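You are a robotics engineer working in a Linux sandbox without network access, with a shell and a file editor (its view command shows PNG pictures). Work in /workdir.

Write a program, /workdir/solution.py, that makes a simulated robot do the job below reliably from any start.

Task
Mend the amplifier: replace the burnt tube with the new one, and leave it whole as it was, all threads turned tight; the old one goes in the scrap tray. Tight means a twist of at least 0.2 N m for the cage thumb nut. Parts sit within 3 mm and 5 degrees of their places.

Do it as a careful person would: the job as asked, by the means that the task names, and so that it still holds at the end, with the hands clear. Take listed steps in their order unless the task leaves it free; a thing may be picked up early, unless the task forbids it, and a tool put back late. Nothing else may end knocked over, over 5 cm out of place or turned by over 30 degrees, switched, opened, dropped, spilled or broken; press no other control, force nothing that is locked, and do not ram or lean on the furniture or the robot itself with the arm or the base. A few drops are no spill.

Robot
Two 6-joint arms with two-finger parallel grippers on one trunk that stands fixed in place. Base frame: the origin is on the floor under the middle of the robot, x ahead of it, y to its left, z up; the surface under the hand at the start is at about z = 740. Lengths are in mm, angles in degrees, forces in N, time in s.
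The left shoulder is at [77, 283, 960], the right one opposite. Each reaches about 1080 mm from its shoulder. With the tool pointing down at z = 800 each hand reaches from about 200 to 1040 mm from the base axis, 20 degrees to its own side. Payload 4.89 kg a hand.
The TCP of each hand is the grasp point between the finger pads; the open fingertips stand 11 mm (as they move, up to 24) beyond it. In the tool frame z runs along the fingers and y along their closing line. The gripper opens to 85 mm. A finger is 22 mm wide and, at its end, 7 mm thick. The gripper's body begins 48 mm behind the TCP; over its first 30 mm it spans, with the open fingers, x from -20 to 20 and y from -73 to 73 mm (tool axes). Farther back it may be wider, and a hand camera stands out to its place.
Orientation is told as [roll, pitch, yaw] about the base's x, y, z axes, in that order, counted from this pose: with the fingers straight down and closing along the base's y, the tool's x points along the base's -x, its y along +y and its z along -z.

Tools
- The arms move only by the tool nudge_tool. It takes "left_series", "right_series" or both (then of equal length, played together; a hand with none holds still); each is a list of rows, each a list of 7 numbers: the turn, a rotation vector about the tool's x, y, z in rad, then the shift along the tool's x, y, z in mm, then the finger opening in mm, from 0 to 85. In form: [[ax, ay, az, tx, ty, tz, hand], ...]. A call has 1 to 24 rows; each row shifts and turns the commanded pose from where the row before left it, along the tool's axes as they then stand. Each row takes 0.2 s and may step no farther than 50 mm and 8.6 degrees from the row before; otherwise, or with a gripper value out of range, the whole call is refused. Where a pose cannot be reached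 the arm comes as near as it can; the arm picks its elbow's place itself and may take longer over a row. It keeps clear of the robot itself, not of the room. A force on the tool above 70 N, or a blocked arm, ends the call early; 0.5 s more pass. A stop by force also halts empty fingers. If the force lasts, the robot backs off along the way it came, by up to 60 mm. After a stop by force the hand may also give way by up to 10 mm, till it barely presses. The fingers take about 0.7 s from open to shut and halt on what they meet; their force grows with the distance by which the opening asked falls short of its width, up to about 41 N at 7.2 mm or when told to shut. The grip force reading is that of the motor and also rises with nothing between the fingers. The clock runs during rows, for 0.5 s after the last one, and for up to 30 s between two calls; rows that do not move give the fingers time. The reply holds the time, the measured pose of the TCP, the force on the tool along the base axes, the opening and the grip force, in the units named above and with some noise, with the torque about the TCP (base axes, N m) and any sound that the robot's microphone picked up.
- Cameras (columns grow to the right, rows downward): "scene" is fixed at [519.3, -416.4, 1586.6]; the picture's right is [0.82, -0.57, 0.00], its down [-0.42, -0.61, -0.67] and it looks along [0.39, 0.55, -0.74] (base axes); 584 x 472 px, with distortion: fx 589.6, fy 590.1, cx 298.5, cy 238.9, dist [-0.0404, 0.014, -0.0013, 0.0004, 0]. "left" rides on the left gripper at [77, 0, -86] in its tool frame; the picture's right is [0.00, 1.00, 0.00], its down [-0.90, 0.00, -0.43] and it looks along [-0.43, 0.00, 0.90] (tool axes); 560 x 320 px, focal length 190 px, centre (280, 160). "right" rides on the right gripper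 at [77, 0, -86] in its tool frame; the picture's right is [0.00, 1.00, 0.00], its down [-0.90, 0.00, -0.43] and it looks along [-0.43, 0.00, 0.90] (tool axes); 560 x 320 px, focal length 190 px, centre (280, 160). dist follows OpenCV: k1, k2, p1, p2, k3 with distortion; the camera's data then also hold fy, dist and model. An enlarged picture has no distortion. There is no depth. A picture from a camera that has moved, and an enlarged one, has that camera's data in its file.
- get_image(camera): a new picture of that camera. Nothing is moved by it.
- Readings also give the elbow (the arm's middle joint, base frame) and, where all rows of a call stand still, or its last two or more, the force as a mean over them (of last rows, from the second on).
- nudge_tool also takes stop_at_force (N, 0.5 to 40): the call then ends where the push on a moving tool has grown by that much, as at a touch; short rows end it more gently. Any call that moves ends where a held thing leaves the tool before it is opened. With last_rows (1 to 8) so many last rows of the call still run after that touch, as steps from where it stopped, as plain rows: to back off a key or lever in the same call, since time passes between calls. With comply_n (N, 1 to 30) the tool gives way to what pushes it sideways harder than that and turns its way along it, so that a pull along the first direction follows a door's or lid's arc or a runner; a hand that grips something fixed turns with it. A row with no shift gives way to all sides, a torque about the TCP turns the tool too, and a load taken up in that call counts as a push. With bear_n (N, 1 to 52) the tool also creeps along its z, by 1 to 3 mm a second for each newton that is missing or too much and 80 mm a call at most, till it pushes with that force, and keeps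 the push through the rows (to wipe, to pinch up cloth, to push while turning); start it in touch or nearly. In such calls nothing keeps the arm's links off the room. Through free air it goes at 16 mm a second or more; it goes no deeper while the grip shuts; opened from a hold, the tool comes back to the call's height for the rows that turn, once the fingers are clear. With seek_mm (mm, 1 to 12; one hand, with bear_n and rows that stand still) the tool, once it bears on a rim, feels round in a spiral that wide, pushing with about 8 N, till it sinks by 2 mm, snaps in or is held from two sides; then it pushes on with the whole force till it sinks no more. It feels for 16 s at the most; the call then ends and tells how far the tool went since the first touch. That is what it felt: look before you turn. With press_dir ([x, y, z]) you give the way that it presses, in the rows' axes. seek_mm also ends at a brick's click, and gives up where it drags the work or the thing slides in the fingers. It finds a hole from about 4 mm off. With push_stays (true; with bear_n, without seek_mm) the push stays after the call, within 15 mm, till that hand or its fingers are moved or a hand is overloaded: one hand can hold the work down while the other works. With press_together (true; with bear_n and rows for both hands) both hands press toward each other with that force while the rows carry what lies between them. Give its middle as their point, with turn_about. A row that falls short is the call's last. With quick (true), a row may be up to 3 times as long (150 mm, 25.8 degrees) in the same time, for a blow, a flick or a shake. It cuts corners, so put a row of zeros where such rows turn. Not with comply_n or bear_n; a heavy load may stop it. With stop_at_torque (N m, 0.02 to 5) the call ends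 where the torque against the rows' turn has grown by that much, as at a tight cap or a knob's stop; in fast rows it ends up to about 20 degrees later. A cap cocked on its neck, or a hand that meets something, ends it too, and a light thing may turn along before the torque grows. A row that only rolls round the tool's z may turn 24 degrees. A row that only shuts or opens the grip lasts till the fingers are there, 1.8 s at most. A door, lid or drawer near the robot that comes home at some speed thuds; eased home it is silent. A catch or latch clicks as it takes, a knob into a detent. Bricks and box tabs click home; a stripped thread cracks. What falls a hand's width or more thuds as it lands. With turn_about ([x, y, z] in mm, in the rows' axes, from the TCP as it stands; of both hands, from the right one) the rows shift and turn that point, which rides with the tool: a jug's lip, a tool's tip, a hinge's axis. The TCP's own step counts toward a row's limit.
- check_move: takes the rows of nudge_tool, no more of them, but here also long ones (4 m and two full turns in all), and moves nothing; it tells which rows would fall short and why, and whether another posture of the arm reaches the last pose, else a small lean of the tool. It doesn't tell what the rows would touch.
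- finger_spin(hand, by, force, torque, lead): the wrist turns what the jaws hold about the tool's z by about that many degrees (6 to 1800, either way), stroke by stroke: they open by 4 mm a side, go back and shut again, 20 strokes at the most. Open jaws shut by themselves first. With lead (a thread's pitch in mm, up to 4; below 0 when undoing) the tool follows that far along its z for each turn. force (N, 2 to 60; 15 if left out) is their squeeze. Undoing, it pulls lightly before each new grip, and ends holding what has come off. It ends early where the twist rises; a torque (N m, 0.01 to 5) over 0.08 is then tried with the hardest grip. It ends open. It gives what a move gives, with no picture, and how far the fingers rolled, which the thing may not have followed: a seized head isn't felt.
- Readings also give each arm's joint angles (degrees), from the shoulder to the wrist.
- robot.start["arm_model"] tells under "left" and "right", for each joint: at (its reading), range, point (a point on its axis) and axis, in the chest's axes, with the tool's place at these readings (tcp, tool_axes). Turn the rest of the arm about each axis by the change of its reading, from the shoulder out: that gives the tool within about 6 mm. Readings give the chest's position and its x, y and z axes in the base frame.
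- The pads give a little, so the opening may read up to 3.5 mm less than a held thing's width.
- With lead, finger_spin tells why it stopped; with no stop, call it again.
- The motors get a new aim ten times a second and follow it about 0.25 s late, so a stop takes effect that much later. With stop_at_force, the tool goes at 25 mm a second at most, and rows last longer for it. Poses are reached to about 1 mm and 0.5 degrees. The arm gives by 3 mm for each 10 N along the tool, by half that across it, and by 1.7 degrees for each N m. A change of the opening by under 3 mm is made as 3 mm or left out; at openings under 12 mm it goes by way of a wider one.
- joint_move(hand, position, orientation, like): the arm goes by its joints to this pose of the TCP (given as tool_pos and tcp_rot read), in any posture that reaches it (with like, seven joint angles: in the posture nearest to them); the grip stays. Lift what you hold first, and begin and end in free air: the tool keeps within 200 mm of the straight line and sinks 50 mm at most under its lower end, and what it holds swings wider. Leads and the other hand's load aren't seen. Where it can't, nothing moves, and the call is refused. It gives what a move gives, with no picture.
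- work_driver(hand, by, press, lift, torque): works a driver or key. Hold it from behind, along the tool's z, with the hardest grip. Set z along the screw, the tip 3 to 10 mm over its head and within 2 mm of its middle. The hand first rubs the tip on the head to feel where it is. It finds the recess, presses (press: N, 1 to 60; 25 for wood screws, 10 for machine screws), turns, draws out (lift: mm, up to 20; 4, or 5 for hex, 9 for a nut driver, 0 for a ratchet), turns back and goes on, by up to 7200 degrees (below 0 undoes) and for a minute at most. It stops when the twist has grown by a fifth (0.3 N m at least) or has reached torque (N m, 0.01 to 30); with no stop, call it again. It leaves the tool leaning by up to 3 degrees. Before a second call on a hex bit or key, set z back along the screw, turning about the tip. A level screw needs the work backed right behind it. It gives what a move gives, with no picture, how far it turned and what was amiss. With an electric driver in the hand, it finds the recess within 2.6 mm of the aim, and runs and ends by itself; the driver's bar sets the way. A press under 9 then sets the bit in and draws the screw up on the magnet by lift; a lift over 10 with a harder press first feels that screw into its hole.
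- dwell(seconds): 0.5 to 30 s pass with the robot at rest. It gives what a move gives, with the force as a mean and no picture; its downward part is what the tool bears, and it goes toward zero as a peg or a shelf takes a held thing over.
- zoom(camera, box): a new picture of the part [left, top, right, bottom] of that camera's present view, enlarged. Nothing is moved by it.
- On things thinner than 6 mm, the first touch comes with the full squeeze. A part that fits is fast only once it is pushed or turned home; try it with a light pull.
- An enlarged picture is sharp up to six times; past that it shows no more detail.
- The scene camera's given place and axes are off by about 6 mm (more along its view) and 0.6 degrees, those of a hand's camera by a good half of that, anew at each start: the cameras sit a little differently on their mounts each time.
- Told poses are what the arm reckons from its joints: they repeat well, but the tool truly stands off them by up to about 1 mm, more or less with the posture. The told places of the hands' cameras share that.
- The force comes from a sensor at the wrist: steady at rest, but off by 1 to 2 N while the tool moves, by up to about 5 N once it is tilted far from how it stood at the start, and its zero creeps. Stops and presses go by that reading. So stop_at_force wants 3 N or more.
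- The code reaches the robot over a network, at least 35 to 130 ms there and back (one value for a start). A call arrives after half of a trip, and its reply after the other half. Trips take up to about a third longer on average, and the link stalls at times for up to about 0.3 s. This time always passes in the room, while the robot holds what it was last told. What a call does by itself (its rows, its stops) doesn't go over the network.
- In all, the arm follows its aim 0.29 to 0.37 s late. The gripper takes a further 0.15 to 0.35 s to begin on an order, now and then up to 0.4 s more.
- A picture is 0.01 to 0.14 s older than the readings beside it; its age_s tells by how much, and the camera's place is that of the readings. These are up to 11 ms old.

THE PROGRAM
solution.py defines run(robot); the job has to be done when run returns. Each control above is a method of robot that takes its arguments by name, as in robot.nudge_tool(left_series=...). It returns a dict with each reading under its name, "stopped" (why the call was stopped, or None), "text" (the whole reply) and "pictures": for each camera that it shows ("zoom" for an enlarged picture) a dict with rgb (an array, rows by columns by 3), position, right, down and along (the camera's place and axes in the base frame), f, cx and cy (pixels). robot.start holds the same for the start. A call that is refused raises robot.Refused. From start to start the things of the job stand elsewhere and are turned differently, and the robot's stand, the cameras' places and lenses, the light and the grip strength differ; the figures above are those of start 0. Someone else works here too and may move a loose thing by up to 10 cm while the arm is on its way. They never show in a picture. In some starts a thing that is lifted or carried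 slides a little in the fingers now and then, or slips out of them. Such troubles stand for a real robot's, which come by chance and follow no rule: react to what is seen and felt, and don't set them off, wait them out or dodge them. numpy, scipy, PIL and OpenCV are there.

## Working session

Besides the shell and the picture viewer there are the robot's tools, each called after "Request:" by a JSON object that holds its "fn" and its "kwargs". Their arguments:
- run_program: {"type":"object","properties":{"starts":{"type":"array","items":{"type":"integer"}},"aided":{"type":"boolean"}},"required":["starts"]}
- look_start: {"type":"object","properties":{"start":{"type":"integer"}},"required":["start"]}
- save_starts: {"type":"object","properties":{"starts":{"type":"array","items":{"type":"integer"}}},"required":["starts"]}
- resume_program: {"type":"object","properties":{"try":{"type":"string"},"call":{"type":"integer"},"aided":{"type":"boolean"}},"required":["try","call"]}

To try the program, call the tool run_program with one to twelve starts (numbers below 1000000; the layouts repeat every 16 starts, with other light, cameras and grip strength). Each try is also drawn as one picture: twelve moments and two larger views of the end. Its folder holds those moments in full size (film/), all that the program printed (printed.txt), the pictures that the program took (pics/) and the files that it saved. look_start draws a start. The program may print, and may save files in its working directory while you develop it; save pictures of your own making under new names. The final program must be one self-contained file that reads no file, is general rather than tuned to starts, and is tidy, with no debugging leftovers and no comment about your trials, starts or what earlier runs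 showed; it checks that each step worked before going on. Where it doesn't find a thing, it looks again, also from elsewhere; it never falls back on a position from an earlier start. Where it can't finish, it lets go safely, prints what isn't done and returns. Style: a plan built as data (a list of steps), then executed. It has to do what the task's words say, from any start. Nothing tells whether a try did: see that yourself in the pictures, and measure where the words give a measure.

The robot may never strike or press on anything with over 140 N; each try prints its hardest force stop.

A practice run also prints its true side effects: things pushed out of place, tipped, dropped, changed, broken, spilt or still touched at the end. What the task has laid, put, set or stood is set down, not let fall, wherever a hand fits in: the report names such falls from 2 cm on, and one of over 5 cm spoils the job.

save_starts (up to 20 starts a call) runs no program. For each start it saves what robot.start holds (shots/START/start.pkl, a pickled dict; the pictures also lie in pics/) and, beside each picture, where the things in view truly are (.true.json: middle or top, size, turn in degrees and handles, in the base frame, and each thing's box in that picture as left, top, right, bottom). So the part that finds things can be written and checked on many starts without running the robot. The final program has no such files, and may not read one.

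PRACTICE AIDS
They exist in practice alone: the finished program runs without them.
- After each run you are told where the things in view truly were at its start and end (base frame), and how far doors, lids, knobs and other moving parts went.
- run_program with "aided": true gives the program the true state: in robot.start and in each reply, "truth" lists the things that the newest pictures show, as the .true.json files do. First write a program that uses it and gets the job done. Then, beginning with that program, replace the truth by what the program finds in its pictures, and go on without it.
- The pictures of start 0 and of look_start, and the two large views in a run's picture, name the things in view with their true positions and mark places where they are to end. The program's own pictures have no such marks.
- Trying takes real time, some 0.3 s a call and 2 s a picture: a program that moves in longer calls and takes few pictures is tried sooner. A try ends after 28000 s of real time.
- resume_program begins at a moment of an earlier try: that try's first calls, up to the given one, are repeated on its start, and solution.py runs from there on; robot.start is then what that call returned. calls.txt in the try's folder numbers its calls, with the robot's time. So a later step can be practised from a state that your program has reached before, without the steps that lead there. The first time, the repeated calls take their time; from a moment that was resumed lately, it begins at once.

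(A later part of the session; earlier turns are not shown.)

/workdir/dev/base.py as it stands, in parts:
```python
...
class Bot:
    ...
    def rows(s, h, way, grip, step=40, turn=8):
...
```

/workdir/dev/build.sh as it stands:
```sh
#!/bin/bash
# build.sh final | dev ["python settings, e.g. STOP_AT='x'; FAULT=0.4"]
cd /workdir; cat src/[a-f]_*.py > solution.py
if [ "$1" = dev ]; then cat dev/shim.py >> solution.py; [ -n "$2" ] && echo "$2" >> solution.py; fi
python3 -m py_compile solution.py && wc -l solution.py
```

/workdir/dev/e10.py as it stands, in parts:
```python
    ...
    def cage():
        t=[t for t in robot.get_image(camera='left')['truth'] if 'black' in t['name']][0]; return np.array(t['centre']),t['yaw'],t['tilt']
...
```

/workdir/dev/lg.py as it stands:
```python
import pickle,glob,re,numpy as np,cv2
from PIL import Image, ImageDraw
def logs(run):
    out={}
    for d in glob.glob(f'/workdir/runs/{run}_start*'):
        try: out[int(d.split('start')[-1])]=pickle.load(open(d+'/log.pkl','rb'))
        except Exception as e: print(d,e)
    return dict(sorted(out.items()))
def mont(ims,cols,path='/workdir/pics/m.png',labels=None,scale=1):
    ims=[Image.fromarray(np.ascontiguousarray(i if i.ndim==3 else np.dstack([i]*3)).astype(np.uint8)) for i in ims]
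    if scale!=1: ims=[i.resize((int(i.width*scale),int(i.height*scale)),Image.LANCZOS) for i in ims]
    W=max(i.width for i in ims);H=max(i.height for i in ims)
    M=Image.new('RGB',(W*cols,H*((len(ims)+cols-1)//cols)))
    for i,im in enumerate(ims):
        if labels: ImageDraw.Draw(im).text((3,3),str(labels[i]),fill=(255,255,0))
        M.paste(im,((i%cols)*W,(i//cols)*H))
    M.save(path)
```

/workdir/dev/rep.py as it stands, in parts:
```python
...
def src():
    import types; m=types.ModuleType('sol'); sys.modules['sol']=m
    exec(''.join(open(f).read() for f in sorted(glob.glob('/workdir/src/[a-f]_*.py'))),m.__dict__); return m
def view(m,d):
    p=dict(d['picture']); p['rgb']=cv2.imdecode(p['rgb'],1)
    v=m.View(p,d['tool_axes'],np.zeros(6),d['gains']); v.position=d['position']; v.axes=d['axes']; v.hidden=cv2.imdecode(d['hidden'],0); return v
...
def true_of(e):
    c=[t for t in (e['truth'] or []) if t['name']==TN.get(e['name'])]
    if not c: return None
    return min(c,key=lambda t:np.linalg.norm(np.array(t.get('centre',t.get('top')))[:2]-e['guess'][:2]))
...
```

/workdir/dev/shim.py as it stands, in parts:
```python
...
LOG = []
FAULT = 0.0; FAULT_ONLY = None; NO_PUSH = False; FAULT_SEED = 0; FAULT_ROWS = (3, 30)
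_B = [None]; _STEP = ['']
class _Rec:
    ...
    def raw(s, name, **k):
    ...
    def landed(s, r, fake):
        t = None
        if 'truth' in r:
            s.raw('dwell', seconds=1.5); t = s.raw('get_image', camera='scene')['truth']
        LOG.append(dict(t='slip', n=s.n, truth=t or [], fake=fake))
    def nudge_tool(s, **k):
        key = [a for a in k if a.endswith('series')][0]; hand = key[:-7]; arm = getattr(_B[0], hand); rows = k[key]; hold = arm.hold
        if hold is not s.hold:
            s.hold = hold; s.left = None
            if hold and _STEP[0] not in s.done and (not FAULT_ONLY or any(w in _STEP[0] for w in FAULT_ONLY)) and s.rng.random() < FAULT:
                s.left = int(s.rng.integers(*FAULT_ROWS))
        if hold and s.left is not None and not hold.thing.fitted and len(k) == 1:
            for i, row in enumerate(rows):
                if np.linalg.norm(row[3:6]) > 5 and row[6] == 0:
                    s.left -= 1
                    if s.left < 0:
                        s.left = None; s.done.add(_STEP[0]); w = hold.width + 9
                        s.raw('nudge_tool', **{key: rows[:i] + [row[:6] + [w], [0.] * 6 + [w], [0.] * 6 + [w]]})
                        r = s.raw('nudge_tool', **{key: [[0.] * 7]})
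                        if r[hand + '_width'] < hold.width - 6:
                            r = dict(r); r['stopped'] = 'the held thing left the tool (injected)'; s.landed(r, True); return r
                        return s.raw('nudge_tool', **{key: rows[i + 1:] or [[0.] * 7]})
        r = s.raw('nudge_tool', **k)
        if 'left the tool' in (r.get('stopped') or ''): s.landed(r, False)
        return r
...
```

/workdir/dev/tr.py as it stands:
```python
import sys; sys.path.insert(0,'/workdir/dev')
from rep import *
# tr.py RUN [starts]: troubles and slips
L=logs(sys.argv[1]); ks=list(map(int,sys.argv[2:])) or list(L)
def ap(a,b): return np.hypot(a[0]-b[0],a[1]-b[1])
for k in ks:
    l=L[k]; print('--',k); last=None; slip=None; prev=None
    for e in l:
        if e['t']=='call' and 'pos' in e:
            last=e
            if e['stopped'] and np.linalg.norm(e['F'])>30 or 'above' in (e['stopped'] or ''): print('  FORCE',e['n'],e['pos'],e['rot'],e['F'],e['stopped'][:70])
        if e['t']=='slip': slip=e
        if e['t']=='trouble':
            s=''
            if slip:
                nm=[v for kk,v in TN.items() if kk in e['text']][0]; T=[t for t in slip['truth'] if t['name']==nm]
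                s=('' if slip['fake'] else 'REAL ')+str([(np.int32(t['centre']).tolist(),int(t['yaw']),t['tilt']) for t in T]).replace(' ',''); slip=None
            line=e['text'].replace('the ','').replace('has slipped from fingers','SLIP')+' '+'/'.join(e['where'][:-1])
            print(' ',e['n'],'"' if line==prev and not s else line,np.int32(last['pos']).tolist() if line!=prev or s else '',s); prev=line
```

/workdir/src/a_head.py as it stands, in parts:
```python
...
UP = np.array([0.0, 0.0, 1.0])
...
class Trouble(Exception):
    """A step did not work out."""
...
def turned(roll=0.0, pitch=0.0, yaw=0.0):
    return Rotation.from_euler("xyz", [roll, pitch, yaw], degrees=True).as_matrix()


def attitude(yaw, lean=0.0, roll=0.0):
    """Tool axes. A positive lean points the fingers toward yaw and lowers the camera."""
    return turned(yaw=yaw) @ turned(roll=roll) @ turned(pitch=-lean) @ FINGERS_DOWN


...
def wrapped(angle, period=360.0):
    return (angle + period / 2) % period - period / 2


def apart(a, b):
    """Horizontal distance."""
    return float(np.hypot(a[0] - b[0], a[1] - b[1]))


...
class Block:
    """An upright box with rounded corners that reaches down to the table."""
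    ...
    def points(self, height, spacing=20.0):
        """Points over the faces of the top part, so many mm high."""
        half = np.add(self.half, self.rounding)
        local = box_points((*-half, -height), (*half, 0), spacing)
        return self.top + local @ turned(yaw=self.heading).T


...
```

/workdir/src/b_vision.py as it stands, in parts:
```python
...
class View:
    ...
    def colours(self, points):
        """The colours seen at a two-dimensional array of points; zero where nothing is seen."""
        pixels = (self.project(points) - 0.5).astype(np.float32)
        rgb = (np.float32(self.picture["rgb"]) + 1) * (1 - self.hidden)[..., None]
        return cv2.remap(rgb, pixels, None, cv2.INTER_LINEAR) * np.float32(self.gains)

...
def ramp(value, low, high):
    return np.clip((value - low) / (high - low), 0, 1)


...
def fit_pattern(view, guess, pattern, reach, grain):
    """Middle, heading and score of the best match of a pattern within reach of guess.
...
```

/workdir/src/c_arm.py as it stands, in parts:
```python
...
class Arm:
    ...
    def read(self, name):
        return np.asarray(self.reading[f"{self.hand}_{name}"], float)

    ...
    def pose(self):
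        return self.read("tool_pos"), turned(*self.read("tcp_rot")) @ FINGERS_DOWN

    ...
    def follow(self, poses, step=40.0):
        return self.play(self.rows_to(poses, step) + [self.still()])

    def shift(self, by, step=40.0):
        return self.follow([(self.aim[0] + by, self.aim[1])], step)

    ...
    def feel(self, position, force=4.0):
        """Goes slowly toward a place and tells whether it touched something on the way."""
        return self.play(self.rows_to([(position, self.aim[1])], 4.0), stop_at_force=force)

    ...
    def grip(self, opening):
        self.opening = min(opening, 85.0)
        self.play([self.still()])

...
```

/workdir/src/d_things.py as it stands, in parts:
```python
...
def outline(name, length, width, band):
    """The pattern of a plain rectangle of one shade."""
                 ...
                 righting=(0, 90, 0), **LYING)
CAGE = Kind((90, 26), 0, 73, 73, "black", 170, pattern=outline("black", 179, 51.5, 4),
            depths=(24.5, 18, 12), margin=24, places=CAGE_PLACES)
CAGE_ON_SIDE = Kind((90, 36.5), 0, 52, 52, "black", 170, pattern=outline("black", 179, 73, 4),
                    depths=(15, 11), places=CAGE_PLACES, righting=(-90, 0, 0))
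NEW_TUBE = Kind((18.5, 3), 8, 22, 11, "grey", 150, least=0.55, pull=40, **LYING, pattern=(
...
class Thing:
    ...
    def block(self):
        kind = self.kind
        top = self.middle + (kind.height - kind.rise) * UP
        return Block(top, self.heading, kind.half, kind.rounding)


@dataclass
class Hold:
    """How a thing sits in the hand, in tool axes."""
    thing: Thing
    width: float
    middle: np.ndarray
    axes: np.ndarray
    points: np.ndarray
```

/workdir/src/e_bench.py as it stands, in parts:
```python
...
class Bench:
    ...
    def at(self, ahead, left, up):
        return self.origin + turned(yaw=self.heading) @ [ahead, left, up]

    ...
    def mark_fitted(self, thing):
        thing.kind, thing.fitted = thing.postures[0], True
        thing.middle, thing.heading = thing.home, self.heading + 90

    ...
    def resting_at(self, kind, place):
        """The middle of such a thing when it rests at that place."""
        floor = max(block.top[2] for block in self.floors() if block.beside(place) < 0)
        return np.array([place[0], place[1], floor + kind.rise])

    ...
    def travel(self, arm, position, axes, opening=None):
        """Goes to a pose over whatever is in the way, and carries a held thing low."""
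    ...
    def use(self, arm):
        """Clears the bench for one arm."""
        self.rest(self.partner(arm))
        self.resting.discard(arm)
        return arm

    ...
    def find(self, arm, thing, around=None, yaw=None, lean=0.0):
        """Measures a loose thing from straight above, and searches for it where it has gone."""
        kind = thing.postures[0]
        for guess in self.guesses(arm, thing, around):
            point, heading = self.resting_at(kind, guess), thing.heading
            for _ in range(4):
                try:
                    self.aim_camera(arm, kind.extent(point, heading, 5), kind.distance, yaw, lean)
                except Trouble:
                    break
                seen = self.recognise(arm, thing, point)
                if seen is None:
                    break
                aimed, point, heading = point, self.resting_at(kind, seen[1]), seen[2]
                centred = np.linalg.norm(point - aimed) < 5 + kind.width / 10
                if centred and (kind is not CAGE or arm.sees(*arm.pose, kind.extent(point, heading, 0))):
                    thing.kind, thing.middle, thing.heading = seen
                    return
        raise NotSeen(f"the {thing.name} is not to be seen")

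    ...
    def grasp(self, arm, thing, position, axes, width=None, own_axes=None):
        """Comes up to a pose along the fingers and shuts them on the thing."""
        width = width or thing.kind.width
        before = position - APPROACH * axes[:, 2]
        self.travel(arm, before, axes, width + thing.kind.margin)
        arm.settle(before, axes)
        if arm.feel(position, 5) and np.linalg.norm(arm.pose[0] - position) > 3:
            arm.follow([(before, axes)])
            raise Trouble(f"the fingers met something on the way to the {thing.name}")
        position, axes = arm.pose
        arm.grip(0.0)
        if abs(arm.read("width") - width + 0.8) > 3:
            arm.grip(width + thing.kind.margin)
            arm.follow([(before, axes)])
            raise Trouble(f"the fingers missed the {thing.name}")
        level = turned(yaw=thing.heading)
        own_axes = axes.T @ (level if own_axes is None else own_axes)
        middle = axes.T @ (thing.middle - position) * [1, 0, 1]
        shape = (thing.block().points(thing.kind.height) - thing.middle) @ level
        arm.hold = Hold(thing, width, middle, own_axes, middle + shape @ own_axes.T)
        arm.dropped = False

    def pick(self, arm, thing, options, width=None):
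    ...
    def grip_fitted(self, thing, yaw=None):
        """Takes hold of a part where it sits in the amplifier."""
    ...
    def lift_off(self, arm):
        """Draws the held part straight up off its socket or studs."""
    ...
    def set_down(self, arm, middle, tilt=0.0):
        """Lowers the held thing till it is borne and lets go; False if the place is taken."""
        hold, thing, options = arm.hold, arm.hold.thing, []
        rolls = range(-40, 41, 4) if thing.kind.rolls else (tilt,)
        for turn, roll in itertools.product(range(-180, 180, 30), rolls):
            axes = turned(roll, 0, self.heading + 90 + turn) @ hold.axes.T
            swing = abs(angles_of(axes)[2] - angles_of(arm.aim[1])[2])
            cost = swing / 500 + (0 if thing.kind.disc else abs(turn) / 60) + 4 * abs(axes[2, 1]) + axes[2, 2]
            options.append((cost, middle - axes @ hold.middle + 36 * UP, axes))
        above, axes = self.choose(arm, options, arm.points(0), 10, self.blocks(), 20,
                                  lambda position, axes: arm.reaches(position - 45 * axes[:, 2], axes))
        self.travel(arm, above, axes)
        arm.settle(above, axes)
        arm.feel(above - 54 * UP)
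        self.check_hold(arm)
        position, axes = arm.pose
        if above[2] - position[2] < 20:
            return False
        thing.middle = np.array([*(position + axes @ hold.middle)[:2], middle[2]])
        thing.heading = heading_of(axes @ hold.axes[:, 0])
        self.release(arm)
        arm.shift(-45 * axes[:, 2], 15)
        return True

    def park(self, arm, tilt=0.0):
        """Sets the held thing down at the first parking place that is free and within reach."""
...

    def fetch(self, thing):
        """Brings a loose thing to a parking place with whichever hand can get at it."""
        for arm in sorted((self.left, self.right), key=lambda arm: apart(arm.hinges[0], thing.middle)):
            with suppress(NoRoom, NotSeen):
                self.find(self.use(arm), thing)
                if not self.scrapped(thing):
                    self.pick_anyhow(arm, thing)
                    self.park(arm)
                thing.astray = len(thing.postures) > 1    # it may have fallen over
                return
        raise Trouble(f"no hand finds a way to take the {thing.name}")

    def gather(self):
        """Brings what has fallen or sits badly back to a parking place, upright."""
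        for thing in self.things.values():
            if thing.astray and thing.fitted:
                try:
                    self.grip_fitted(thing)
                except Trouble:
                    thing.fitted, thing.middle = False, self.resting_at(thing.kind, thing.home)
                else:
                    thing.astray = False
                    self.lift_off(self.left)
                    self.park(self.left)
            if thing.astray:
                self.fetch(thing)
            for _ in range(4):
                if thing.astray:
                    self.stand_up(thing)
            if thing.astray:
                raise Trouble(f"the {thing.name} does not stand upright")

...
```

View /workdir/pics/m.png

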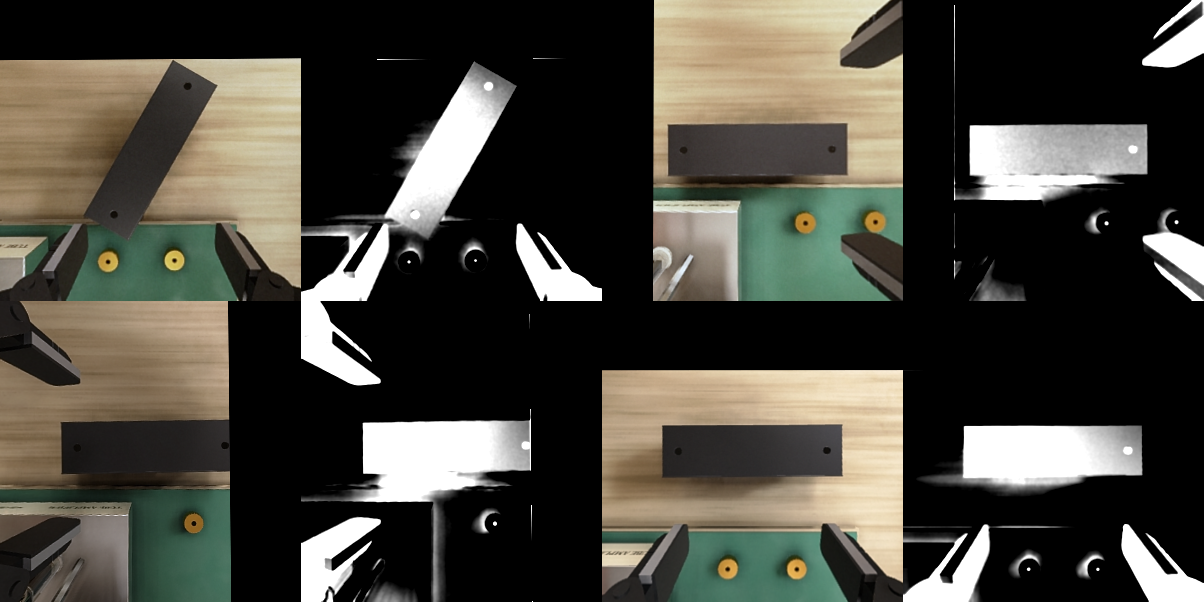

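```bash
cd /workdir; nproc; cat > dev/t6.py <<'E'
import sys; sys.path.insert(0,'/workdir/dev')
from rep import *
from multiprocessing import Pool
import dataclasses
cv2.setNumThreads(1)
m=src(); old=m.shade; ramp=m.ramp
def shade(name,colours,grain):
    if not name.startswith('slate'): return old(name,colours,grain)
    seen=colours[...,0]>0
    red,green,blue=np.log(cv2.GaussianBlur(colours,(0,0),0.8)+6).transpose(2,0,1)
    warmth,greenness=red-blue,green-(red+blue)/2
    usual=np.percentile(green[seen],70) if seen.any() else 0.
    if name=='slate1': return ramp(np.abs(warmth-0.04),0.27,0.15)*ramp(np.abs(greenness),0.19,0.1)*ramp(usual-green,0.1,0.5)*seen
    if name=='slate2': return ramp(np.abs(red-green),0.14,0.08)*ramp(np.abs(warmth-0.04),0.3,0.18)*ramp(usual-green,0.1,0.5)*seen
    if name=='slate3': return ramp(np.abs(warmth-0.04),0.3,0.18)*ramp(np.abs(greenness),0.16,0.08)*ramp(usual-green,0.2,0.7)*seen
m.shade=shade
E=[]
for run in ('017','018','022','023'):
    for k,l in logs(run).items():
        c=0
        for e in l:
            if e['t']=='measure' and e['name']=='CAGE_ON_SIDE':
                t=true_of(e)
                if t and (m.apart(e['view']['position'],t['centre'])<25 or c<3): 
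                    c+=m.apart(e['view']['position'],t['centre'])>=25; E.append((run,k,e,t))
def f(i):
    run,k,e,t=E[i]; v=view(m,e['view']); out={}
    for name in ('black','slate1','slate2','slate3'):
        r=[]
        for w,dz in((51.5,21),(73,0)):
            mid,h,s=m.fit_pattern(v,e['guess']+dz*m.UP,m.outline(name,179,w,4),e['reach'],0.8)
            r.append((s,*((mid-t['centre'])@m.turned(yaw=t['yaw']))[:2],m.wrapped(h-t['yaw'],180)))
        out[name]=r
    return run,k,e['n'],m.apart(e['view']['position'],t['centre']),t['tilt'],m.apart(e['guess'],t['centre']),out
if __name__=='__main__':
    print(len(E))
    with Pool() as p: R=p.map(f,range(len(E)))
    pickle.dump(R,open('/tmp/t6.pkl','wb'))
E
timeout 570 python3 dev/t6.py; cat > dev/t7.py <<'E'
import pickle,numpy as np
R=pickle.load(open('/tmp/t6.pkl','rb'))
for name in R[0][-1]:
    for tilt,i in((0,0),(90,1)):
        a=np.array([r[-1][name][i] for r in R if r[3]<25 and r[4]==tilt]); o=np.array([r[-1][name][1-i][0] for r in R if r[3]<25 and r[4]==tilt])
        print(name,tilt,len(a),'score',np.percentile(a[:,0],[0,5,50]).round(2),'other max',o.max().round(2),'margin',(a[:,0]-o).min().round(2),'err50/90/max',np.percentile(np.abs(a[:,1:]),[50,90,100],axis=0).round(1).T.tolist())
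    print('   far',sorted([round(max(x[0] for x in r[-1][name]),2) for r in R if r[5]>120])[-6:],' near',sorted([round(max(x[0] for x in r[-1][name]),2) for r in R if 25<r[3] and r[5]<60 and r[4] in(0,90)]))
    print('   odd',[(r[4],round(max(x[0] for x in r[-1][name]),2)) for r in R if r[4] not in (0,90) and r[5]<60])
E
python3 dev/t7.py
```

```text
2
212
black 0 92 score [0.47 0.51 0.73] other max 0.53 margin 0.03 err50/90/max [[0.4, 1.7, 23.0], [0.5, 1.1, 1.8], [0.0, 0.5, 0.5]]
black 90 53 score [0.5  0.57 0.76] other max 0.45 margin 0.06 err50/90/max [[0.8, 1.5, 2.3], [0.4, 1.0, 1.7], [0.0, 0.5, 1.0]]
   far [0.19, 0.25, 0.26, 0.3, 0.31, 0.31]  near [0.26, 0.39, 0.42, 0.44, 0.44, 0.48, 0.51, 0.53, 0.55, 0.55, 0.57, 0.58, 0.58, 0.6, 0.61, 0.63, 0.66, 0.68, 0.68, 0.74, 0.76, 0.77, 0.83]
   odd [(13, 0.56), (13, 0.5), (13, 0.51), (15, 0.54), (15, 0.48), (15, 0.51), (180, 0.75), (180, 0.81), (180, 0.83), (180, 0.85), (180, 0.84), (180, 0.84), (180, 0.84), (180, 0.85), (180, 0.74), (180, 0.78), (180, 0.67), (19, 0.31)]
slate1 0 92 score [0.53 0.56 0.77] other max 0.52 margin 0.04 err50/90/max [[0.7, 1.8, 23.0], [0.5, 1.1, 1.5], [0.5, 0.5, 1.0]]
slate1 90 53 score [0.48 0.51 0.61] other max 0.47 margin 0.1 err50/90/max [[2.4, 4.5, 5.8], [0.6, 1.1, 1.8], [0.5, 0.5, 1.0]]
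   far [0.25, 0.26, 0.26, 0.28, 0.3, 0.31]  near [0.41, 0.59, 0.6, 0.61, 0.61, 0.61, 0.62, 0.62, 0.64, 0.65, 0.66, 0.66, 0.7, 0.7, 0.76, 0.77, 0.8, 0.82, 0.84, 0.86, 0.87, 0.88, 0.89]
   odd [(13, 0.65), (13, 0.61), (13, 0.63), (15, 0.64), (15, 0.58), (15, 0.62), (180, 0.59), (180, 0.59), (180, 0.63), (180, 0.59), (180, 0.63), (180, 0.64), (180, 0.6), (180, 0.62), (180, 0.39), (180, 0.37), (180, 0.36), (19, 0.32)]
slate2 0 92 score [0.3  0.4  0.69] other max 0.45 margin 0.03 err50/90/max [[0.7, 1.7, 27.6], [0.5, 1.1, 1.8], [0.5, 1.0, 1.5]]
slate2 90 53 score [0.39 0.41 0.53] other max 0.47 margin 0.05 err50/90/max [[2.8, 4.6, 5.5], [0.6, 1.4, 2.9], [0.5, 0.5, 1.5]]
   far [0.25, 0.26, 0.26, 0.27, 0.28, 0.29]  near [0.37, 0.43, 0.48, 0.48, 0.49, 0.52, 0.53, 0.54, 0.57, 0.58, 0.59, 0.62, 0.62, 0.63, 0.66, 0.67, 0.68, 0.71, 0.75, 0.84, 0.85, 0.86, 0.86]
   odd [(13, 0.55), (13, 0.47), (13, 0.51), (15, 0.54), (15, 0.45), (15, 0.46), (180, 0.46), (180, 0.41), (180, 0.48), (180, 0.46), (180, 0.49), (180, 0.52), (180, 0.43), (180, 0.46), (180, 0.32), (180, 0.27), (180, 0.28), (19, 0.31)]
slate3 0 92 score [0.56 0.59 0.8 ] other max 0.52 margin 0.06 err50/90/max [[0.7, 1.7, 22.7], [0.4, 1.0, 1.5], [0.5, 0.5, 1.0]]
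slate3 90 53 score [0.51 0.55 0.64] other max 0.45 margin 0.12 err50/90/max [[1.4, 4.3, 5.8], [0.6, 1.0, 1.5], [0.0, 0.5, 1.0]]
   far [0.22, 0.25, 0.26, 0.27, 0.29, 0.31]  near [0.42, 0.58, 0.59, 0.61, 0.62, 0.63, 0.64, 0.65, 0.67, 0.67, 0.68, 0.7, 0.72, 0.73, 0.75, 0.77, 0.77, 0.79, 0.81, 0.83, 0.84, 0.87, 0.88]
   odd [(13, 0.67), (13, 0.62), (13, 0.64), (15, 0.65), (15, 0.6), (15, 0.63), (180, 0.66), (180, 0.69), (180, 0.72), (180, 0.7), (180, 0.74), (180, 0.71), (180, 0.71), (180, 0.71), (180, 0.48), (180, 0.43), (180, 0.42), (19, 0.28)]
```

```bash
cd /workdir; python3 - <<'E'
def sub(a,b):
    global s
    assert s.count(a)==1,a
    s=s.replace(a,b)
p='src/d_things.py'; s=open(p).read()
sub('''pattern=outline("black", 179, 51.5, 4),
            depths''','''pattern=outline("black", 179, 51.5, 4),
            least=0.38, depths''')
sub('''                    depths=(15, 11), places''','''                    least=0.38, depths=(15, 11), places''')
open(p,'w').write(s)

p='src/e_bench.py'; s=open(p).read()
sub('''        level = turned(yaw=thing.heading)
        own_axes = axes.T @ (level if own_axes is None else own_axes)
        middle = axes.T @ (thing.middle - position) * [1, 0, 1]
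        shape = (thing.block().points(thing.kind.height) - thing.middle) @ level
        arm.hold = Hold(thing, width, middle, own_axes, middle + shape @ own_axes.T)
        arm.dropped = False
''','''        arm.hold, arm.dropped = thing.held_from(position, axes, width, own_axes), False
''')
sub("arm.feel(above - 54 * UP)","arm.feel(above - 95 * UP)")
sub('''        raise Trouble(f"no hand finds a way to take the {thing.name}")
''','''        if CAGE not in thing.postures or not self.feel_for_cage(thing):
            raise Trouble(f"no hand finds a way to take the {thing.name}")
''')
sub('''    def fetch(self, thing):
''','''    def feel_for_cage(self, cage):
        """Parks a cage that has fallen on the amplifier, however askew; False if none is felt."""
        arm, axes = self.use(self.left), attitude(self.heading + 90)
        for ahead, up in ((0, 78), (-14, 87), (14, 87), (-28, 87), (-42, 87)):
            self.travel(arm, self.at(ahead, 0, 180), axes, 85.0)
            if arm.feel(self.at(ahead, 0, up), 5):
                arm.shift(15 * UP)    # the fingertips advance as they shut
            arm.grip(CAGE.width - 8)
            if arm.read("width") > CAGE.width - 4:
                arm.grip(0.0)
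                self.mark_fitted(cage)
                cage.middle = arm.pose[0] - 10 * UP
                arm.hold, arm.dropped = cage.held_from(*arm.pose, CAGE.width), False
                self.lift_off(arm)
                self.park(arm)
                return True
            arm.grip(85.0)
            arm.follow([(self.at(ahead, 0, 180), axes)])
        return False

    def take_back(self, thing):
        """Parks a thing that sits badly in its place in the amplifier; False if it is not there."""
        if thing.kind is CAGE:
            return self.feel_for_cage(thing)
        try:
            arm = self.grip_fitted(thing)
        except Trouble:
            return False
        self.lift_off(arm)
        self.park(arm)
        return True

    def fetch(self, thing):
''')
a=s.index("            if thing.astray and thing.fitted:\n"); b=s.index("            for _ in range(4):\n                if thing.astray:")
s=s[:a]+'''            if thing.astray and not (thing.fitted and self.take_back(thing)):
                if thing.fitted:
                    thing.fitted, thing.middle = False, self.resting_at(thing.kind, thing.home)
                self.fetch(thing)
'''+s[b:]
open(p,'w').write(s)

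p='src/d_things.py'; s=open(p).read()
sub('''        return Block(top, self.heading, kind.half, kind.rounding)
''','''        return Block(top, self.heading, kind.half, kind.rounding)

    def held_from(self, position, axes, width, own_axes=None):
        """How it sits in a hand that shuts on it in this pose, centring it between the fingers."""
        level = turned(yaw=self.heading)
        own_axes = axes.T @ (level if own_axes is None else own_axes)
        middle = axes.T @ (self.middle - position) * [1, 0, 1]
        shape = (self.block().points(self.kind.height) - self.middle) @ level
        return Hold(self, width, middle, own_axes, middle + shape @ own_axes.T)
''')
open(p,'w').write(s)
E
sed -n '/def stand_up/,/def let_go/p' src/e_bench.py
```

```text
    def stand_up(self, thing):
        """Gives a fallen nut, can or cage a quarter turn, or notes that it stands upright."""
        arm = self.use(self.left)
        self.find(arm, thing)
        kind, upright = thing.kind, thing.postures[0]
        if kind is CAGE and self.roughness(arm, thing.middle, 62 * toward(thing.heading),
                                           22 * toward(thing.heading + 90)) > 0.18:
            self.pick(arm, thing, self.grips(arm, thing, (0, 180)))
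            self.tip(arm, CAGE_ON_SIDE.righting, CAGE_ON_SIDE)
        elif kind is upright:
            thing.astray = False
        else:
            turn = 0 if upright is NUT else self.turn_to_top(arm, thing)
            thing.heading += turn
            try:
                if kind.rolls:
                    self.pick_slanted(arm, thing, thing.middle + 4.5 * toward(thing.heading))
                else:
                    self.pick(arm, thing, self.grips(arm, thing, (0, 180)))
                self.tip(arm, kind.righting, upright)
            finally:
                thing.heading -= turn

    def lay_on_edge(self, arm, nut):
        """Tips a nut that lies upside down, so that it can be stood up the right way."""
        self.find(arm, nut)
        nut.heading, nut.astray = self.heading + 90, True
        self.pick_slanted(arm, nut, nut.middle - 2 * UP)
        self.tip(arm, NUT_ON_EDGE.righting, NUT_ON_EDGE)

    def feel_for_cage(self, cage):
        """Parks a cage that has fallen on the amplifier, however askew; False if none is felt."""
        arm, axes = self.use(self.left), attitude(self.heading + 90)
        for ahead, up in ((0, 78), (-14, 87), (14, 87), (-28, 87), (-42, 87)):
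            self.travel(arm, self.at(ahead, 0, 180), axes, 85.0)
            if arm.feel(self.at(ahead, 0, up), 5):
                arm.shift(15 * UP)    # the fingertips advance as they shut
            arm.grip(CAGE.width - 8)
            if arm.read("width") > CAGE.width - 4:
                arm.grip(0.0)
                self.mark_fitted(cage)
                cage.middle = arm.pose[0] - 10 * UP
                arm.hold, arm.dropped = cage.held_from(*arm.pose, CAGE.width), False
                self.lift_off(arm)
                self.park(arm)
                return True
            arm.grip(85.0)
            arm.follow([(self.at(ahead, 0, 180), axes)])
        return False

    def take_back(self, thing):
        """Parks a thing that sits badly in its place in the amplifier; False if it is not there."""
        if thing.kind is CAGE:
            return self.feel_for_cage(thing)
        try:
            arm = self.grip_fitted(thing)
        except Trouble:
            return False
        self.lift_off(arm)
        self.park(arm)
        return True

    def fetch(self, thing):
        """Brings a loose thing to a parking place with whichever hand can get at it."""
        for arm in sorted((self.left, self.right), key=lambda arm: apart(arm.hinges[0], thing.middle)):
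            with suppress(NoRoom, NotSeen):
                self.find(self.use(arm), thing)
                if not self.scrapped(thing):
                    self.pick_anyhow(arm, thing)
                    self.park(arm)
                thing.astray = len(thing.postures) > 1    # it may have fallen over
                return
        if CAGE not in thing.postures or not self.feel_for_cage(thing):
            raise Trouble(f"no hand finds a way to take the {thing.name}")

    def gather(self):
        """Brings what has fallen or sits badly back to a parking place, upright."""
        for thing in self.things.values():
            if thing.astray and not (thing.fitted and self.take_back(thing)):
                if thing.fitted:
                    thing.fitted, thing.middle = False, self.resting_at(thing.kind, thing.home)
                self.fetch(thing)
            for _ in range(4):
                if thing.astray:
                    self.stand_up(thing)
            if thing.astray:
                raise Trouble(f"the {thing.name} does not stand upright")

    def let_go(self):
```

```bash
cd /workdir; python3 - <<'E'
def sub(a,b):
    global s
    assert s.count(a)==1,a
    s=s.replace(a,b)
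p='dev/shim.py'; s=open(p).read()
sub("FAULT_ROWS = (3, 30)","FAULT_ROWS = (3, 30); FAULT_NEAR = None")
sub("""                s.left = int(s.rng.integers(*FAULT_ROWS))
""","""                s.left = int(s.rng.integers(*FAULT_ROWS))
                if FAULT_NEAR: s.near = s.rng.uniform(*FAULT_NEAR)
        if FAULT_NEAR and hold and s.left is not None and not hold.thing.fitted and len(k) == 1:
            p, A = arm.pose; dist = lambda p, A: apart(p + A @ hold.middle, hold.thing.home) - s.near; s.left = 999
            for i, row in enumerate(rows):
                q, B = p + A @ row[3:6], A @ Rotation.from_rotvec(row[:3]).as_matrix(); a, b = dist(p, A), dist(q, B)
                if a * b < 0 and row[6] == 0:
                    f = a / (a - b); w = hold.width + 9; s.left = None; s.done.add(_STEP[0])
                    s.raw('nudge_tool', **{key: rows[:i] + [[f * x for x in row[:6]] + [0.]]})
                    s.raw('nudge_tool', **{key: [[0.] * 6 + [w]] * 2})
                    r = dict(s.raw('nudge_tool', **{key: [[0.] * 7]})); r['stopped'] = 'the held thing left the tool (injected)'; s.landed(r, True); return r
                p, A = q, B
""")
open(p,'w').write(s)
E
timeout 560 python3 dev/plan_test.py > /tmp/pt.txt; grep -c "ok True False" /tmp/pt.txt; grep -c -E "unreachable|TROUBLE" /tmp/pt.txt; dev/build.sh dev "FAULT=1.0; FAULT_NEAR=(4,40); FAULT_ONLY=['cage']"
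```

```text
54
0
1605 solution.py
```

Request:
{"fn": "run_program", "kwargs": {"starts": [24,19,30,36,37,38,39,42], "aided": true}}

```text
start 24: the program ran to its end; ended at 858 s after 332 calls; force stops 0; side effects: none; picture: runs/024_start24/film.png
truly, at the start (base frame, mm): black tube cage middle [870.0, 140.0, 836.0], turned -90.0 degrees; new tube middle [887.0, -112.0, 762.0], turned -55.0 degrees; cage thumb nut middle [870.0, 214.0, 879.0], turned -90.0 degrees; cage thumb nut middle [870.0, 66.0, 879.0], turned -90.0 degrees; amp scrap top [960.0, -150.0, 755.0], turned -90.0 degrees
truly, at the end (base frame, mm): black tube cage middle [868.0, 140.0, 836.0], turned -90.0 degrees; new tube middle [868.0, 141.0, 829.0], turned -164.0 degrees; red screening can middle [868.0, 141.0, 833.0], turned -89.0 degrees; cage thumb nut middle [868.0, 215.0, 879.0], turned -158.0 degrees; cage thumb nut middle [868.0, 67.0, 879.0], turned -162.0 degrees; burnt tube middle [961.0, -151.0, 766.0], turned 1.0 degrees; amp scrap top [960.0, -150.0, 755.0], turned -90.0 degrees
take off the cage: the cage has slipped from the fingers
put on the cage: the cage has slipped from the fingers
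The amplifier is mended.

start 19: the program ran to its end; ended at 821 s after 306 calls; force stops 0; side effects: none; picture: runs/024_start19/film.png
truly, at the start (base frame, mm): black tube cage middle [870.0, 190.0, 836.0], turned -90.0 degrees; new tube middle [829.0, 30.0, 762.0], turned -16.0 degrees; red screening can middle [870.0, 190.0, 833.0], turned -90.0 degrees; cage thumb nut middle [870.0, 264.0, 879.0], turned -90.0 degrees; cage thumb nut middle [870.0, 116.0, 879.0], turned -90.0 degrees; amp scrap top [960.0, -100.0, 755.0], turned -90.0 degrees
truly, at the end (base frame, mm): black tube cage middle [866.0, 191.0, 836.0], turned -90.0 degrees; new tube middle [865.0, 190.0, 829.0], turned 157.0 degrees; red screening can middle [865.0, 190.0, 833.0], turned -90.0 degrees; cage thumb nut middle [865.0, 264.0, 879.0], turned -156.0 degrees; cage thumb nut middle [865.0, 116.0, 879.0], turned -173.0 degrees; burnt tube middle [965.0, -101.0, 766.0], turned 0.0 degrees; amp scrap top [960.0, -100.0, 755.0], turned -90.0 degrees
take off the cage: the cage has slipped from the fingers
put on the cage: the cage has slipped from the fingers
The amplifier is mended.

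start 30: the program ran to its end; ended at 936 s after 373 calls; force stops 0; side effects: none; picture: runs/024_start30/film.png
truly, at the start (base frame, mm): black tube cage middle [870.0, 240.0, 836.0], turned -90.0 degrees; new tube middle [862.0, 73.0, 761.0], turned 61.0 degrees; red screening can middle [870.0, 240.0, 833.0], turned -90.0 degrees; cage thumb nut middle [870.0, 314.0, 879.0], turned -90.0 degrees; cage thumb nut middle [870.0, 166.0, 879.0], turned -90.0 degrees; amp scrap top [960.0, -50.0, 755.0], turned -90.0 degrees; amplifier chassis middle [895.0, 240.0, 818.0], turned -90.0 degrees
truly, at the end (base frame, mm): black tube cage middle [870.0, 240.0, 836.0], turned -90.0 degrees; red screening can middle [870.0, 240.0, 833.0], turned -90.0 degrees; cage thumb nut middle [870.0, 314.0, 879.0], turned -150.0 degrees; cage thumb nut middle [870.0, 166.0, 879.0], turned 132.0 degrees; burnt tube middle [959.0, -52.0, 766.0], turned 0.0 degrees; amp scrap top [960.0, -50.0, 755.0], turned -90.0 degrees
undo the left nut: the left nut has slipped from the fingers
take off the cage: the cage has slipped from the fingers
put on the cage: the cage has slipped from the fingers
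The amplifier is mended.

start 36: the program ran to its end; ended at 1003 s after 390 calls; force stops 0; side effects: none; picture: runs/024_start36/film.png
truly, at the start (base frame, mm): black tube cage middle [870.0, 140.0, 836.0], turned -90.0 degrees; new tube middle [808.0, -19.0, 762.0], turned 80.0 degrees; red screening can middle [870.0, 140.0, 833.0], turned -90.0 degrees; cage thumb nut middle [870.0, 214.0, 879.0], turned -90.0 degrees; cage thumb nut middle [870.0, 66.0, 879.0], turned -90.0 degrees; amp scrap top [951.0, -81.0, 755.0], turned -75.0 degrees
truly, at the end (base frame, mm): black tube cage middle [866.0, 139.0, 836.0], turned -91.0 degrees; red screening can middle [867.0, 140.0, 833.0], turned -90.0 degrees; cage thumb nut middle [867.0, 214.0, 879.0], turned 138.0 degrees; cage thumb nut middle [867.0, 66.0, 879.0], turned -160.0 degrees; burnt tube middle [954.0, -83.0, 766.0], turned -30.0 degrees; amp scrap top [951.0, -82.0, 755.0], turned -75.0 degrees
take off the cage: the cage has slipped from the fingers
put on the cage: the cage has slipped from the fingers
The amplifier is mended.

start 37: the program ran to its end; ended at 996 s after 398 calls; force stops 0; side effects: none; picture: runs/024_start37/film.png
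truly, at the start (base frame, mm): black tube cage middle [870.0, 140.0, 836.0], turned -90.0 degrees; new tube middle [881.0, -19.0, 762.0], turned 11.0 degrees; red screening can middle [870.0, 140.0, 833.0], turned -90.0 degrees; cage thumb nut middle [870.0, 214.0, 879.0], turned -90.0 degrees; cage thumb nut middle [870.0, 66.0, 879.0], turned -90.0 degrees; amp scrap top [960.0, -150.0, 755.0], turned -90.0 degrees
truly, at the end (base frame, mm): black tube cage middle [866.0, 141.0, 836.0], turned -90.0 degrees; red screening can middle [866.0, 140.0, 833.0], turned -90.0 degrees; cage thumb nut middle [866.0, 214.0, 879.0], turned -170.0 degrees; cage thumb nut middle [865.0, 66.0, 879.0], turned -160.0 degrees; burnt tube middle [960.0, -151.0, 766.0], turned -1.0 degrees; amp scrap top [960.0, -150.0, 755.0], turned -90.0 degrees
take off the cage: the cage has slipped from the fingers
put on the cage: the cage has slipped from the fingers
tighten the left nut: the left nut has slipped from the fingers
The amplifier is mended.

start 38: the program ran to its end; ended at 1059 s after 464 calls; force stops 0; side effects: none; picture: runs/024_start38/film.png
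truly, at the start (base frame, mm): black tube cage middle [870.0, 140.0, 836.0], turned -90.0 degrees; new tube middle [835.0, -17.0, 762.0], turned -33.0 degrees; red screening can middle [870.0, 140.0, 833.0], turned -90.0 degrees; cage thumb nut middle [870.0, 214.0, 879.0], turned -90.0 degrees; cage thumb nut middle [870.0, 66.0, 879.0], turned -90.0 degrees; amp scrap top [960.0, -150.0, 755.0], turned -90.0 degrees
truly, at the end (base frame, mm): black tube cage middle [866.0, 141.0, 836.0], turned -90.0 degrees; red screening can middle [867.0, 141.0, 833.0], turned -90.0 degrees; cage thumb nut middle [867.0, 215.0, 879.0], turned -158.0 degrees; cage thumb nut middle [866.0, 67.0, 879.0], turned 118.0 degrees; burnt tube middle [959.0, -151.0, 766.0], turned 0.0 degrees; amp scrap top [960.0, -150.0, 755.0], turned -90.0 degrees
take off the cage: the cage has slipped from the fingers
put on the cage: the cage has slipped from the fingers
put on the cage: the cage has slipped from the fingers
The amplifier is mended.

start 39: the program ran to its end; ended at 871 s after 342 calls; force stops 0; side effects: none; picture: runs/024_start39/film.png
truly, at the start (base frame, mm): black tube cage middle [870.0, 140.0, 836.0], turned -90.0 degrees; new tube middle [783.0, -3.0, 751.0], turned -92.0 degrees; red screening can middle [870.0, 140.0, 833.0], turned -90.0 degrees; cage thumb nut middle [870.0, 214.0, 879.0], turned -90.0 degrees; cage thumb nut middle [870.0, 66.0, 879.0], turned -90.0 degrees; amp scrap top [960.0, -150.0, 755.0], turned -90.0 degrees
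truly, at the end (base frame, mm): black tube cage middle [867.0, 141.0, 836.0], turned -90.0 degrees; new tube middle [866.0, 140.0, 829.0], turned 165.0 degrees; red screening can middle [866.0, 140.0, 833.0], turned -91.0 degrees; cage thumb nut middle [867.0, 214.0, 879.0], turned -156.0 degrees; cage thumb nut middle [866.0, 66.0, 879.0], turned 129.0 degrees; burnt tube middle [960.0, -150.0, 766.0], turned 30.0 degrees; amp scrap top [960.0, -150.0, 755.0], turned -90.0 degrees
take off the cage: the cage has slipped from the fingers
put on the cage: the cage has slipped from the fingers
The amplifier is mended.

start 42: the program ran to its end; ended at 1805 s after 798 calls; force stops 0; side effects: amp chassis was pushed out of place; picture: runs/024_start42/film.png
truly, at the start (base frame, mm): black tube cage middle [870.0, 140.0, 836.0], turned -90.0 degrees; new tube middle [819.0, -34.0, 762.0], turned -10.0 degrees; red screening can middle [870.0, 140.0, 833.0], turned -90.0 degrees; cage thumb nut middle [870.0, 214.0, 879.0], turned -90.0 degrees; cage thumb nut middle [870.0, 66.0, 879.0], turned -90.0 degrees; amp scrap top [960.0, -150.0, 755.0], turned -90.0 degrees
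truly, at the end (base frame, mm): black tube cage middle [636.0, 120.0, 822.0], turned 37.0 degrees; red screening can middle [732.0, 123.0, 827.0], turned -47.0 degrees; cage thumb nut middle [844.0, 430.0, 757.0], turned 95.0 degrees; cage thumb nut middle [846.0, 345.0, 757.0], turned 147.0 degrees; burnt tube middle [962.0, -150.0, 766.0], turned 0.0 degrees; amp scrap top [960.0, -150.0, 755.0], turned -90.0 degrees; amplifier chassis middle [751.0, 140.0, 813.0], turned -47.0 degrees
take off the cage: the cage has slipped from the fingers
put on the cage: the cage has slipped from the fingers
put on the cage: the cage has slipped from the fingers
put on the cage: no hand finds a way to take the cage
put on the cage: no hand finds a way to take the cage
put on the cage: no hand finds a way to take the cage
put on the cage: no hand finds a way to take the cage
put on the cage: no hand finds a way to take the cage
put on the cage: no hand finds a way to take the cage
put on the cage: no hand finds a way to take the cage
put on the cage: no hand finds a way to take the cage
Not done: put on the cage; tighten the right nut; tighten the left nut; withdraw the hands
```

```bash
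cd /workdir; python3 dev/tr.py 024 | cut -c1-180 | grep -v '^  [0-9]* "'; python3 dev/rep.py 024 42 | awk '/== put on the cage/,0' | cut -c1-170 | grep -v "^       " | sed -n 6,42p
```

```text
-- 19
  115 cage SLIP take_off/park/set_down/travel [864, 197, 968] [([869,197,852],-89,8)]
  225 cage SLIP put_on_cage/feel_in/travel [857, 197, 966] [([864,199,852],-90,12)]
-- 24
  116 cage SLIP take_off/park/set_down/travel [855, 158, 968] [([858,191,864],-103,38)]
  241 cage SLIP put_on_cage/feel_in/travel [864, 147, 966] [([864,150,852],-88,0)]
-- 30
  84 left nut SLIP undo_nut/park/set_down/travel [851, 476, 813] REAL [([855,435,757],123,0),([870,166,879],-90,0)]
  139 cage SLIP take_off/park/set_down/travel [858, 253, 969] [([864,269,847],-87,18)]
  256 cage SLIP put_on_cage/feel_in/travel [850, 264, 967] [([688,281,766],-93,90)]
-- 36
  120 cage SLIP take_off/park/set_down/travel [854, 158, 968] [([844,164,872],-97,49)]
  237 cage SLIP put_on_cage/feel_in/travel [856, 147, 966] [([598,91,766],-84,90)]
-- 37
  118 cage SLIP take_off/park/set_down/travel [852, 162, 969] [([706,267,776],-118,180)]
  264 cage SLIP put_on_cage/feel_in/travel [849, 162, 970] [([677,330,766],-135,90)]
  345 left nut SLIP screw_on_nut/feel_in/travel [853, 337, 831] REAL [([847,389,757],169,0),([865,66,879],-160,0)]
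-- 38
  122 cage SLIP take_off/park/set_down/travel [857, 156, 966] [([864,169,847],-87,19)]
  240 cage SLIP put_on_cage/feel_in/travel [844, 173, 967] []
  264 cage SLIP gather/stand_up/tip/park/set_down/travel [701, 404, 816] REAL [([647,353,776],-51,180)]
-- 39
  122 cage SLIP take_off/park/set_down/travel [846, 168, 966] [([653,225,766],-82,90)]
  254 cage SLIP put_on_cage/feel_in/travel [863, 145, 967] [([865,142,852],-89,3)]
-- 42
  119 cage SLIP take_off/park/set_down/travel [865, 147, 967] [([871,147,852],-89,10)]
  232 cage SLIP put_on_cage/feel_in/travel [855, 157, 966] [([851,198,870],-120,43)]
  266 cage SLIP gather/take_back/feel_for_cage/park/set_down/travel [780, 216, 915] REAL [([744,228,837],-43,16)]
  332 no hand finds a way to take cage gather [827, 139, 979] 
226 538.4 l [9, 5] [686.9, 375.9, 806.9] [0.0, -0.1, -89.6] F [0.6, 0.2, 1.1] T 0.02 w 76.4  
227 540.5 l [1] [686.7, 375.9, 807.0] [0.0, -0.1, -89.6] F [0.2, 0.2, 1.2] T 0.03 w 52.0  
228 544.5 l [17] [855.6, 157.6, 966.6] [0.0, -0.1, -90.1] F [0.3, 0.6, -1.6] T 0.01 w 52.0  
229 546.0 l [2] [855.6, 157.9, 966.9] [0.0, -0.1, -90.1] F [0.3, 0.5, 0.1] T 0.05 w 61.2  
230 547.6 l [1] [855.6, 157.9, 966.8] [0.0, -0.1, -90.1] F [-0.1, -0.1, 0.1] T 0.04 w 0.0  
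   SLIP
   TROUBLE the cage has slipped from the fingers put_on_cage/feel_in/travel/check_hold
233 555.2 l [24] [869.5, 142.6, 978.7] [0.1, -0.1, 74.9] F [-0.1, 0.3, -0.1] T 0.01 w 84.9  
234 556.6 l [4] [870.2, 141.2, 978.7] [0.0, -0.1, 90.0] F [0.8, 0.2, 1.1] T 0.01 w 84.9  
235 559.8 l [24, 5] [870.6, 140.8, 939.1] [0.1, -0.1, 89.9] F [1.7, -0.7, 1.2] T 0.02 w 85.1 stopped in row 13 (left hand): the force on the tool changed 
236 560.9 l [2] [870.4, 140.8, 953.5] [0.0, -0.1, 89.9] F [0.3, -0.3, 0.4] T 0.0 w 84.9  
237 562.9 l [1] [870.3, 140.8, 953.5] [0.0, -0.1, 89.9] F [0.0, -0.4, 0.3] T 0.0 w 43.9  
238 564.9 l [1] [870.3, 140.8, 953.5] [0.0, -0.1, 89.9] F [0.1, -0.4, 0.5] T 0.0 w 85.1  
239 566.0 l [2] [870.5, 141.0, 979.3] [0.0, 0.0, 89.9] F [0.9, 0.1, -0.3] T 0.0 w 85.1  
240 567.6 l [5] [855.9, 140.7, 978.6] [0.0, -0.1, 89.9] F [0.7, 0.1, 0.3] T 0.02 w 85.1  
241 570.3 l [24, 5] [856.0, 140.7, 948.2] [0.1, 0.0, 90.0] F [0.9, -0.4, 0.1] T 0.02 w 85.1 stopped in row 11 (left hand): the force on the tool changed 
242 571.3 l [2] [856.0, 140.8, 963.3] [0.0, -0.1, 89.9] F [1.3, 0.1, 0.8] T 0.01 w 85.1  
243 573.4 l [1] [855.8, 140.8, 963.2] [-0.3, 0.1, 89.9] F [1.0, 0.7, 0.4] T 0.0 w 44.4  
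244 575.0 l [1] [855.8, 140.8, 963.2] [-0.3, 0.1, 89.9] F [0.9, 0.7, 0.3] T 0.0 w 85.1  
245 576.1 l [2] [855.7, 140.6, 979.9] [-0.3, 0.1, 89.9] F [0.8, -0.2, -0.3] T 0.01 w 85.1  
246 577.9 l [6] [883.4, 140.6, 979.9] [-0.3, 0.1, 89.9] F [0.8, -0.5, 0.6] T 0.01 w 85.1  
247 581.9 l [24, 5] [884.4, 140.1, 923.5] [-0.2, 0.1, 90.0] F [2.1, 0.5, 0.9] T 0.03 w 85.1 stopped in row 17 (left hand): the force on the tool changed 
248 582.9 l [2] [884.3, 140.1, 938.0] [-0.3, 0.1, 89.9] F [0.3, 0.1, 0.4] T 0.03 w 85.1  
249 584.4 l [1] [884.3, 140.1, 937.9] [-0.3, 0.1, 89.5] F [0.7, 0.1, 0.7] T 0.02 w 44.9  
250 586.0 l [1] [884.3, 140.1, 937.9] [-0.3, 0.1, 89.5] F [0.4, 0.0, 0.7] T 0.03 w 84.9  
251 587.3 l [3] [883.8, 141.2, 979.9] [-0.1, 0.0, 89.5] F [0.5, 0.1, 1.1] T 0.02 w 84.9  
252 589.1 l [6] [842.1, 141.4, 979.5] [0.0, 0.0, 89.6] F [0.8, 0.3, 0.4] T 0.01 w 84.9  
253 592.5 l [24, 5] [841.8, 141.1, 934.3] [0.0, -0.1, 89.5] F [0.8, -0.1, 0.3] T 0.01 w 84.9 stopped in row 14 (left hand): the force on the tool changed 
254 593.5 l [2] [841.9, 142.0, 949.9] [0.0, -0.1, 89.5] F [0.8, 0.5, 0.6] T 0.0 w 84.9  
255 594.9 l [1] [841.9, 142.0, 949.8] [0.0, -0.1, 89.5] F [0.9, 0.6, 0.9] T 0.0 w 44.9  
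256 596.4 l [1] [841.9, 142.0, 949.7] [0.0, 0.0, 89.5] F [0.8, 0.5, 0.9] T 0.0 w 84.9  
257 597.4 l [2] [843.1, 140.4, 980.6] [0.0, 0.0, 90.0] F [0.0, -0.2, 0.3] T 0.0 w 84.9  
258 599.1 l [5] [829.1, 141.1, 981.0] [0.0, -0.1, 90.0] F [1.4, 0.0, 0.1] T 0.01 w 84.9  
259 604.8 l [24, 5] [829.4, 140.8, 890.5] [-0.3, -0.1, 90.0] F [0.9, -0.4, 1.0] T 0.0 w 84.9 stopped in row 24 (left hand): the force on the tool changed 
260 605.8 l [2] [829.1, 140.8, 905.4] [-0.3, -0.1, 90.0] F [0.0, -0.5, 0.5] T 0.01 w 84.9  
261 607.1 l [1] [830.4, 140.8, 910.1] [-1.2, 0.0, 89.8] F [2.2, 0.6, 7.7] T -0.09 w 68.3  
262 607.9 l [1] [830.4, 140.8, 910.1] [-1.2, -0.1, 89.8] F [2.2, 0.6, 7.1] T -0.08 w 68.3  
```

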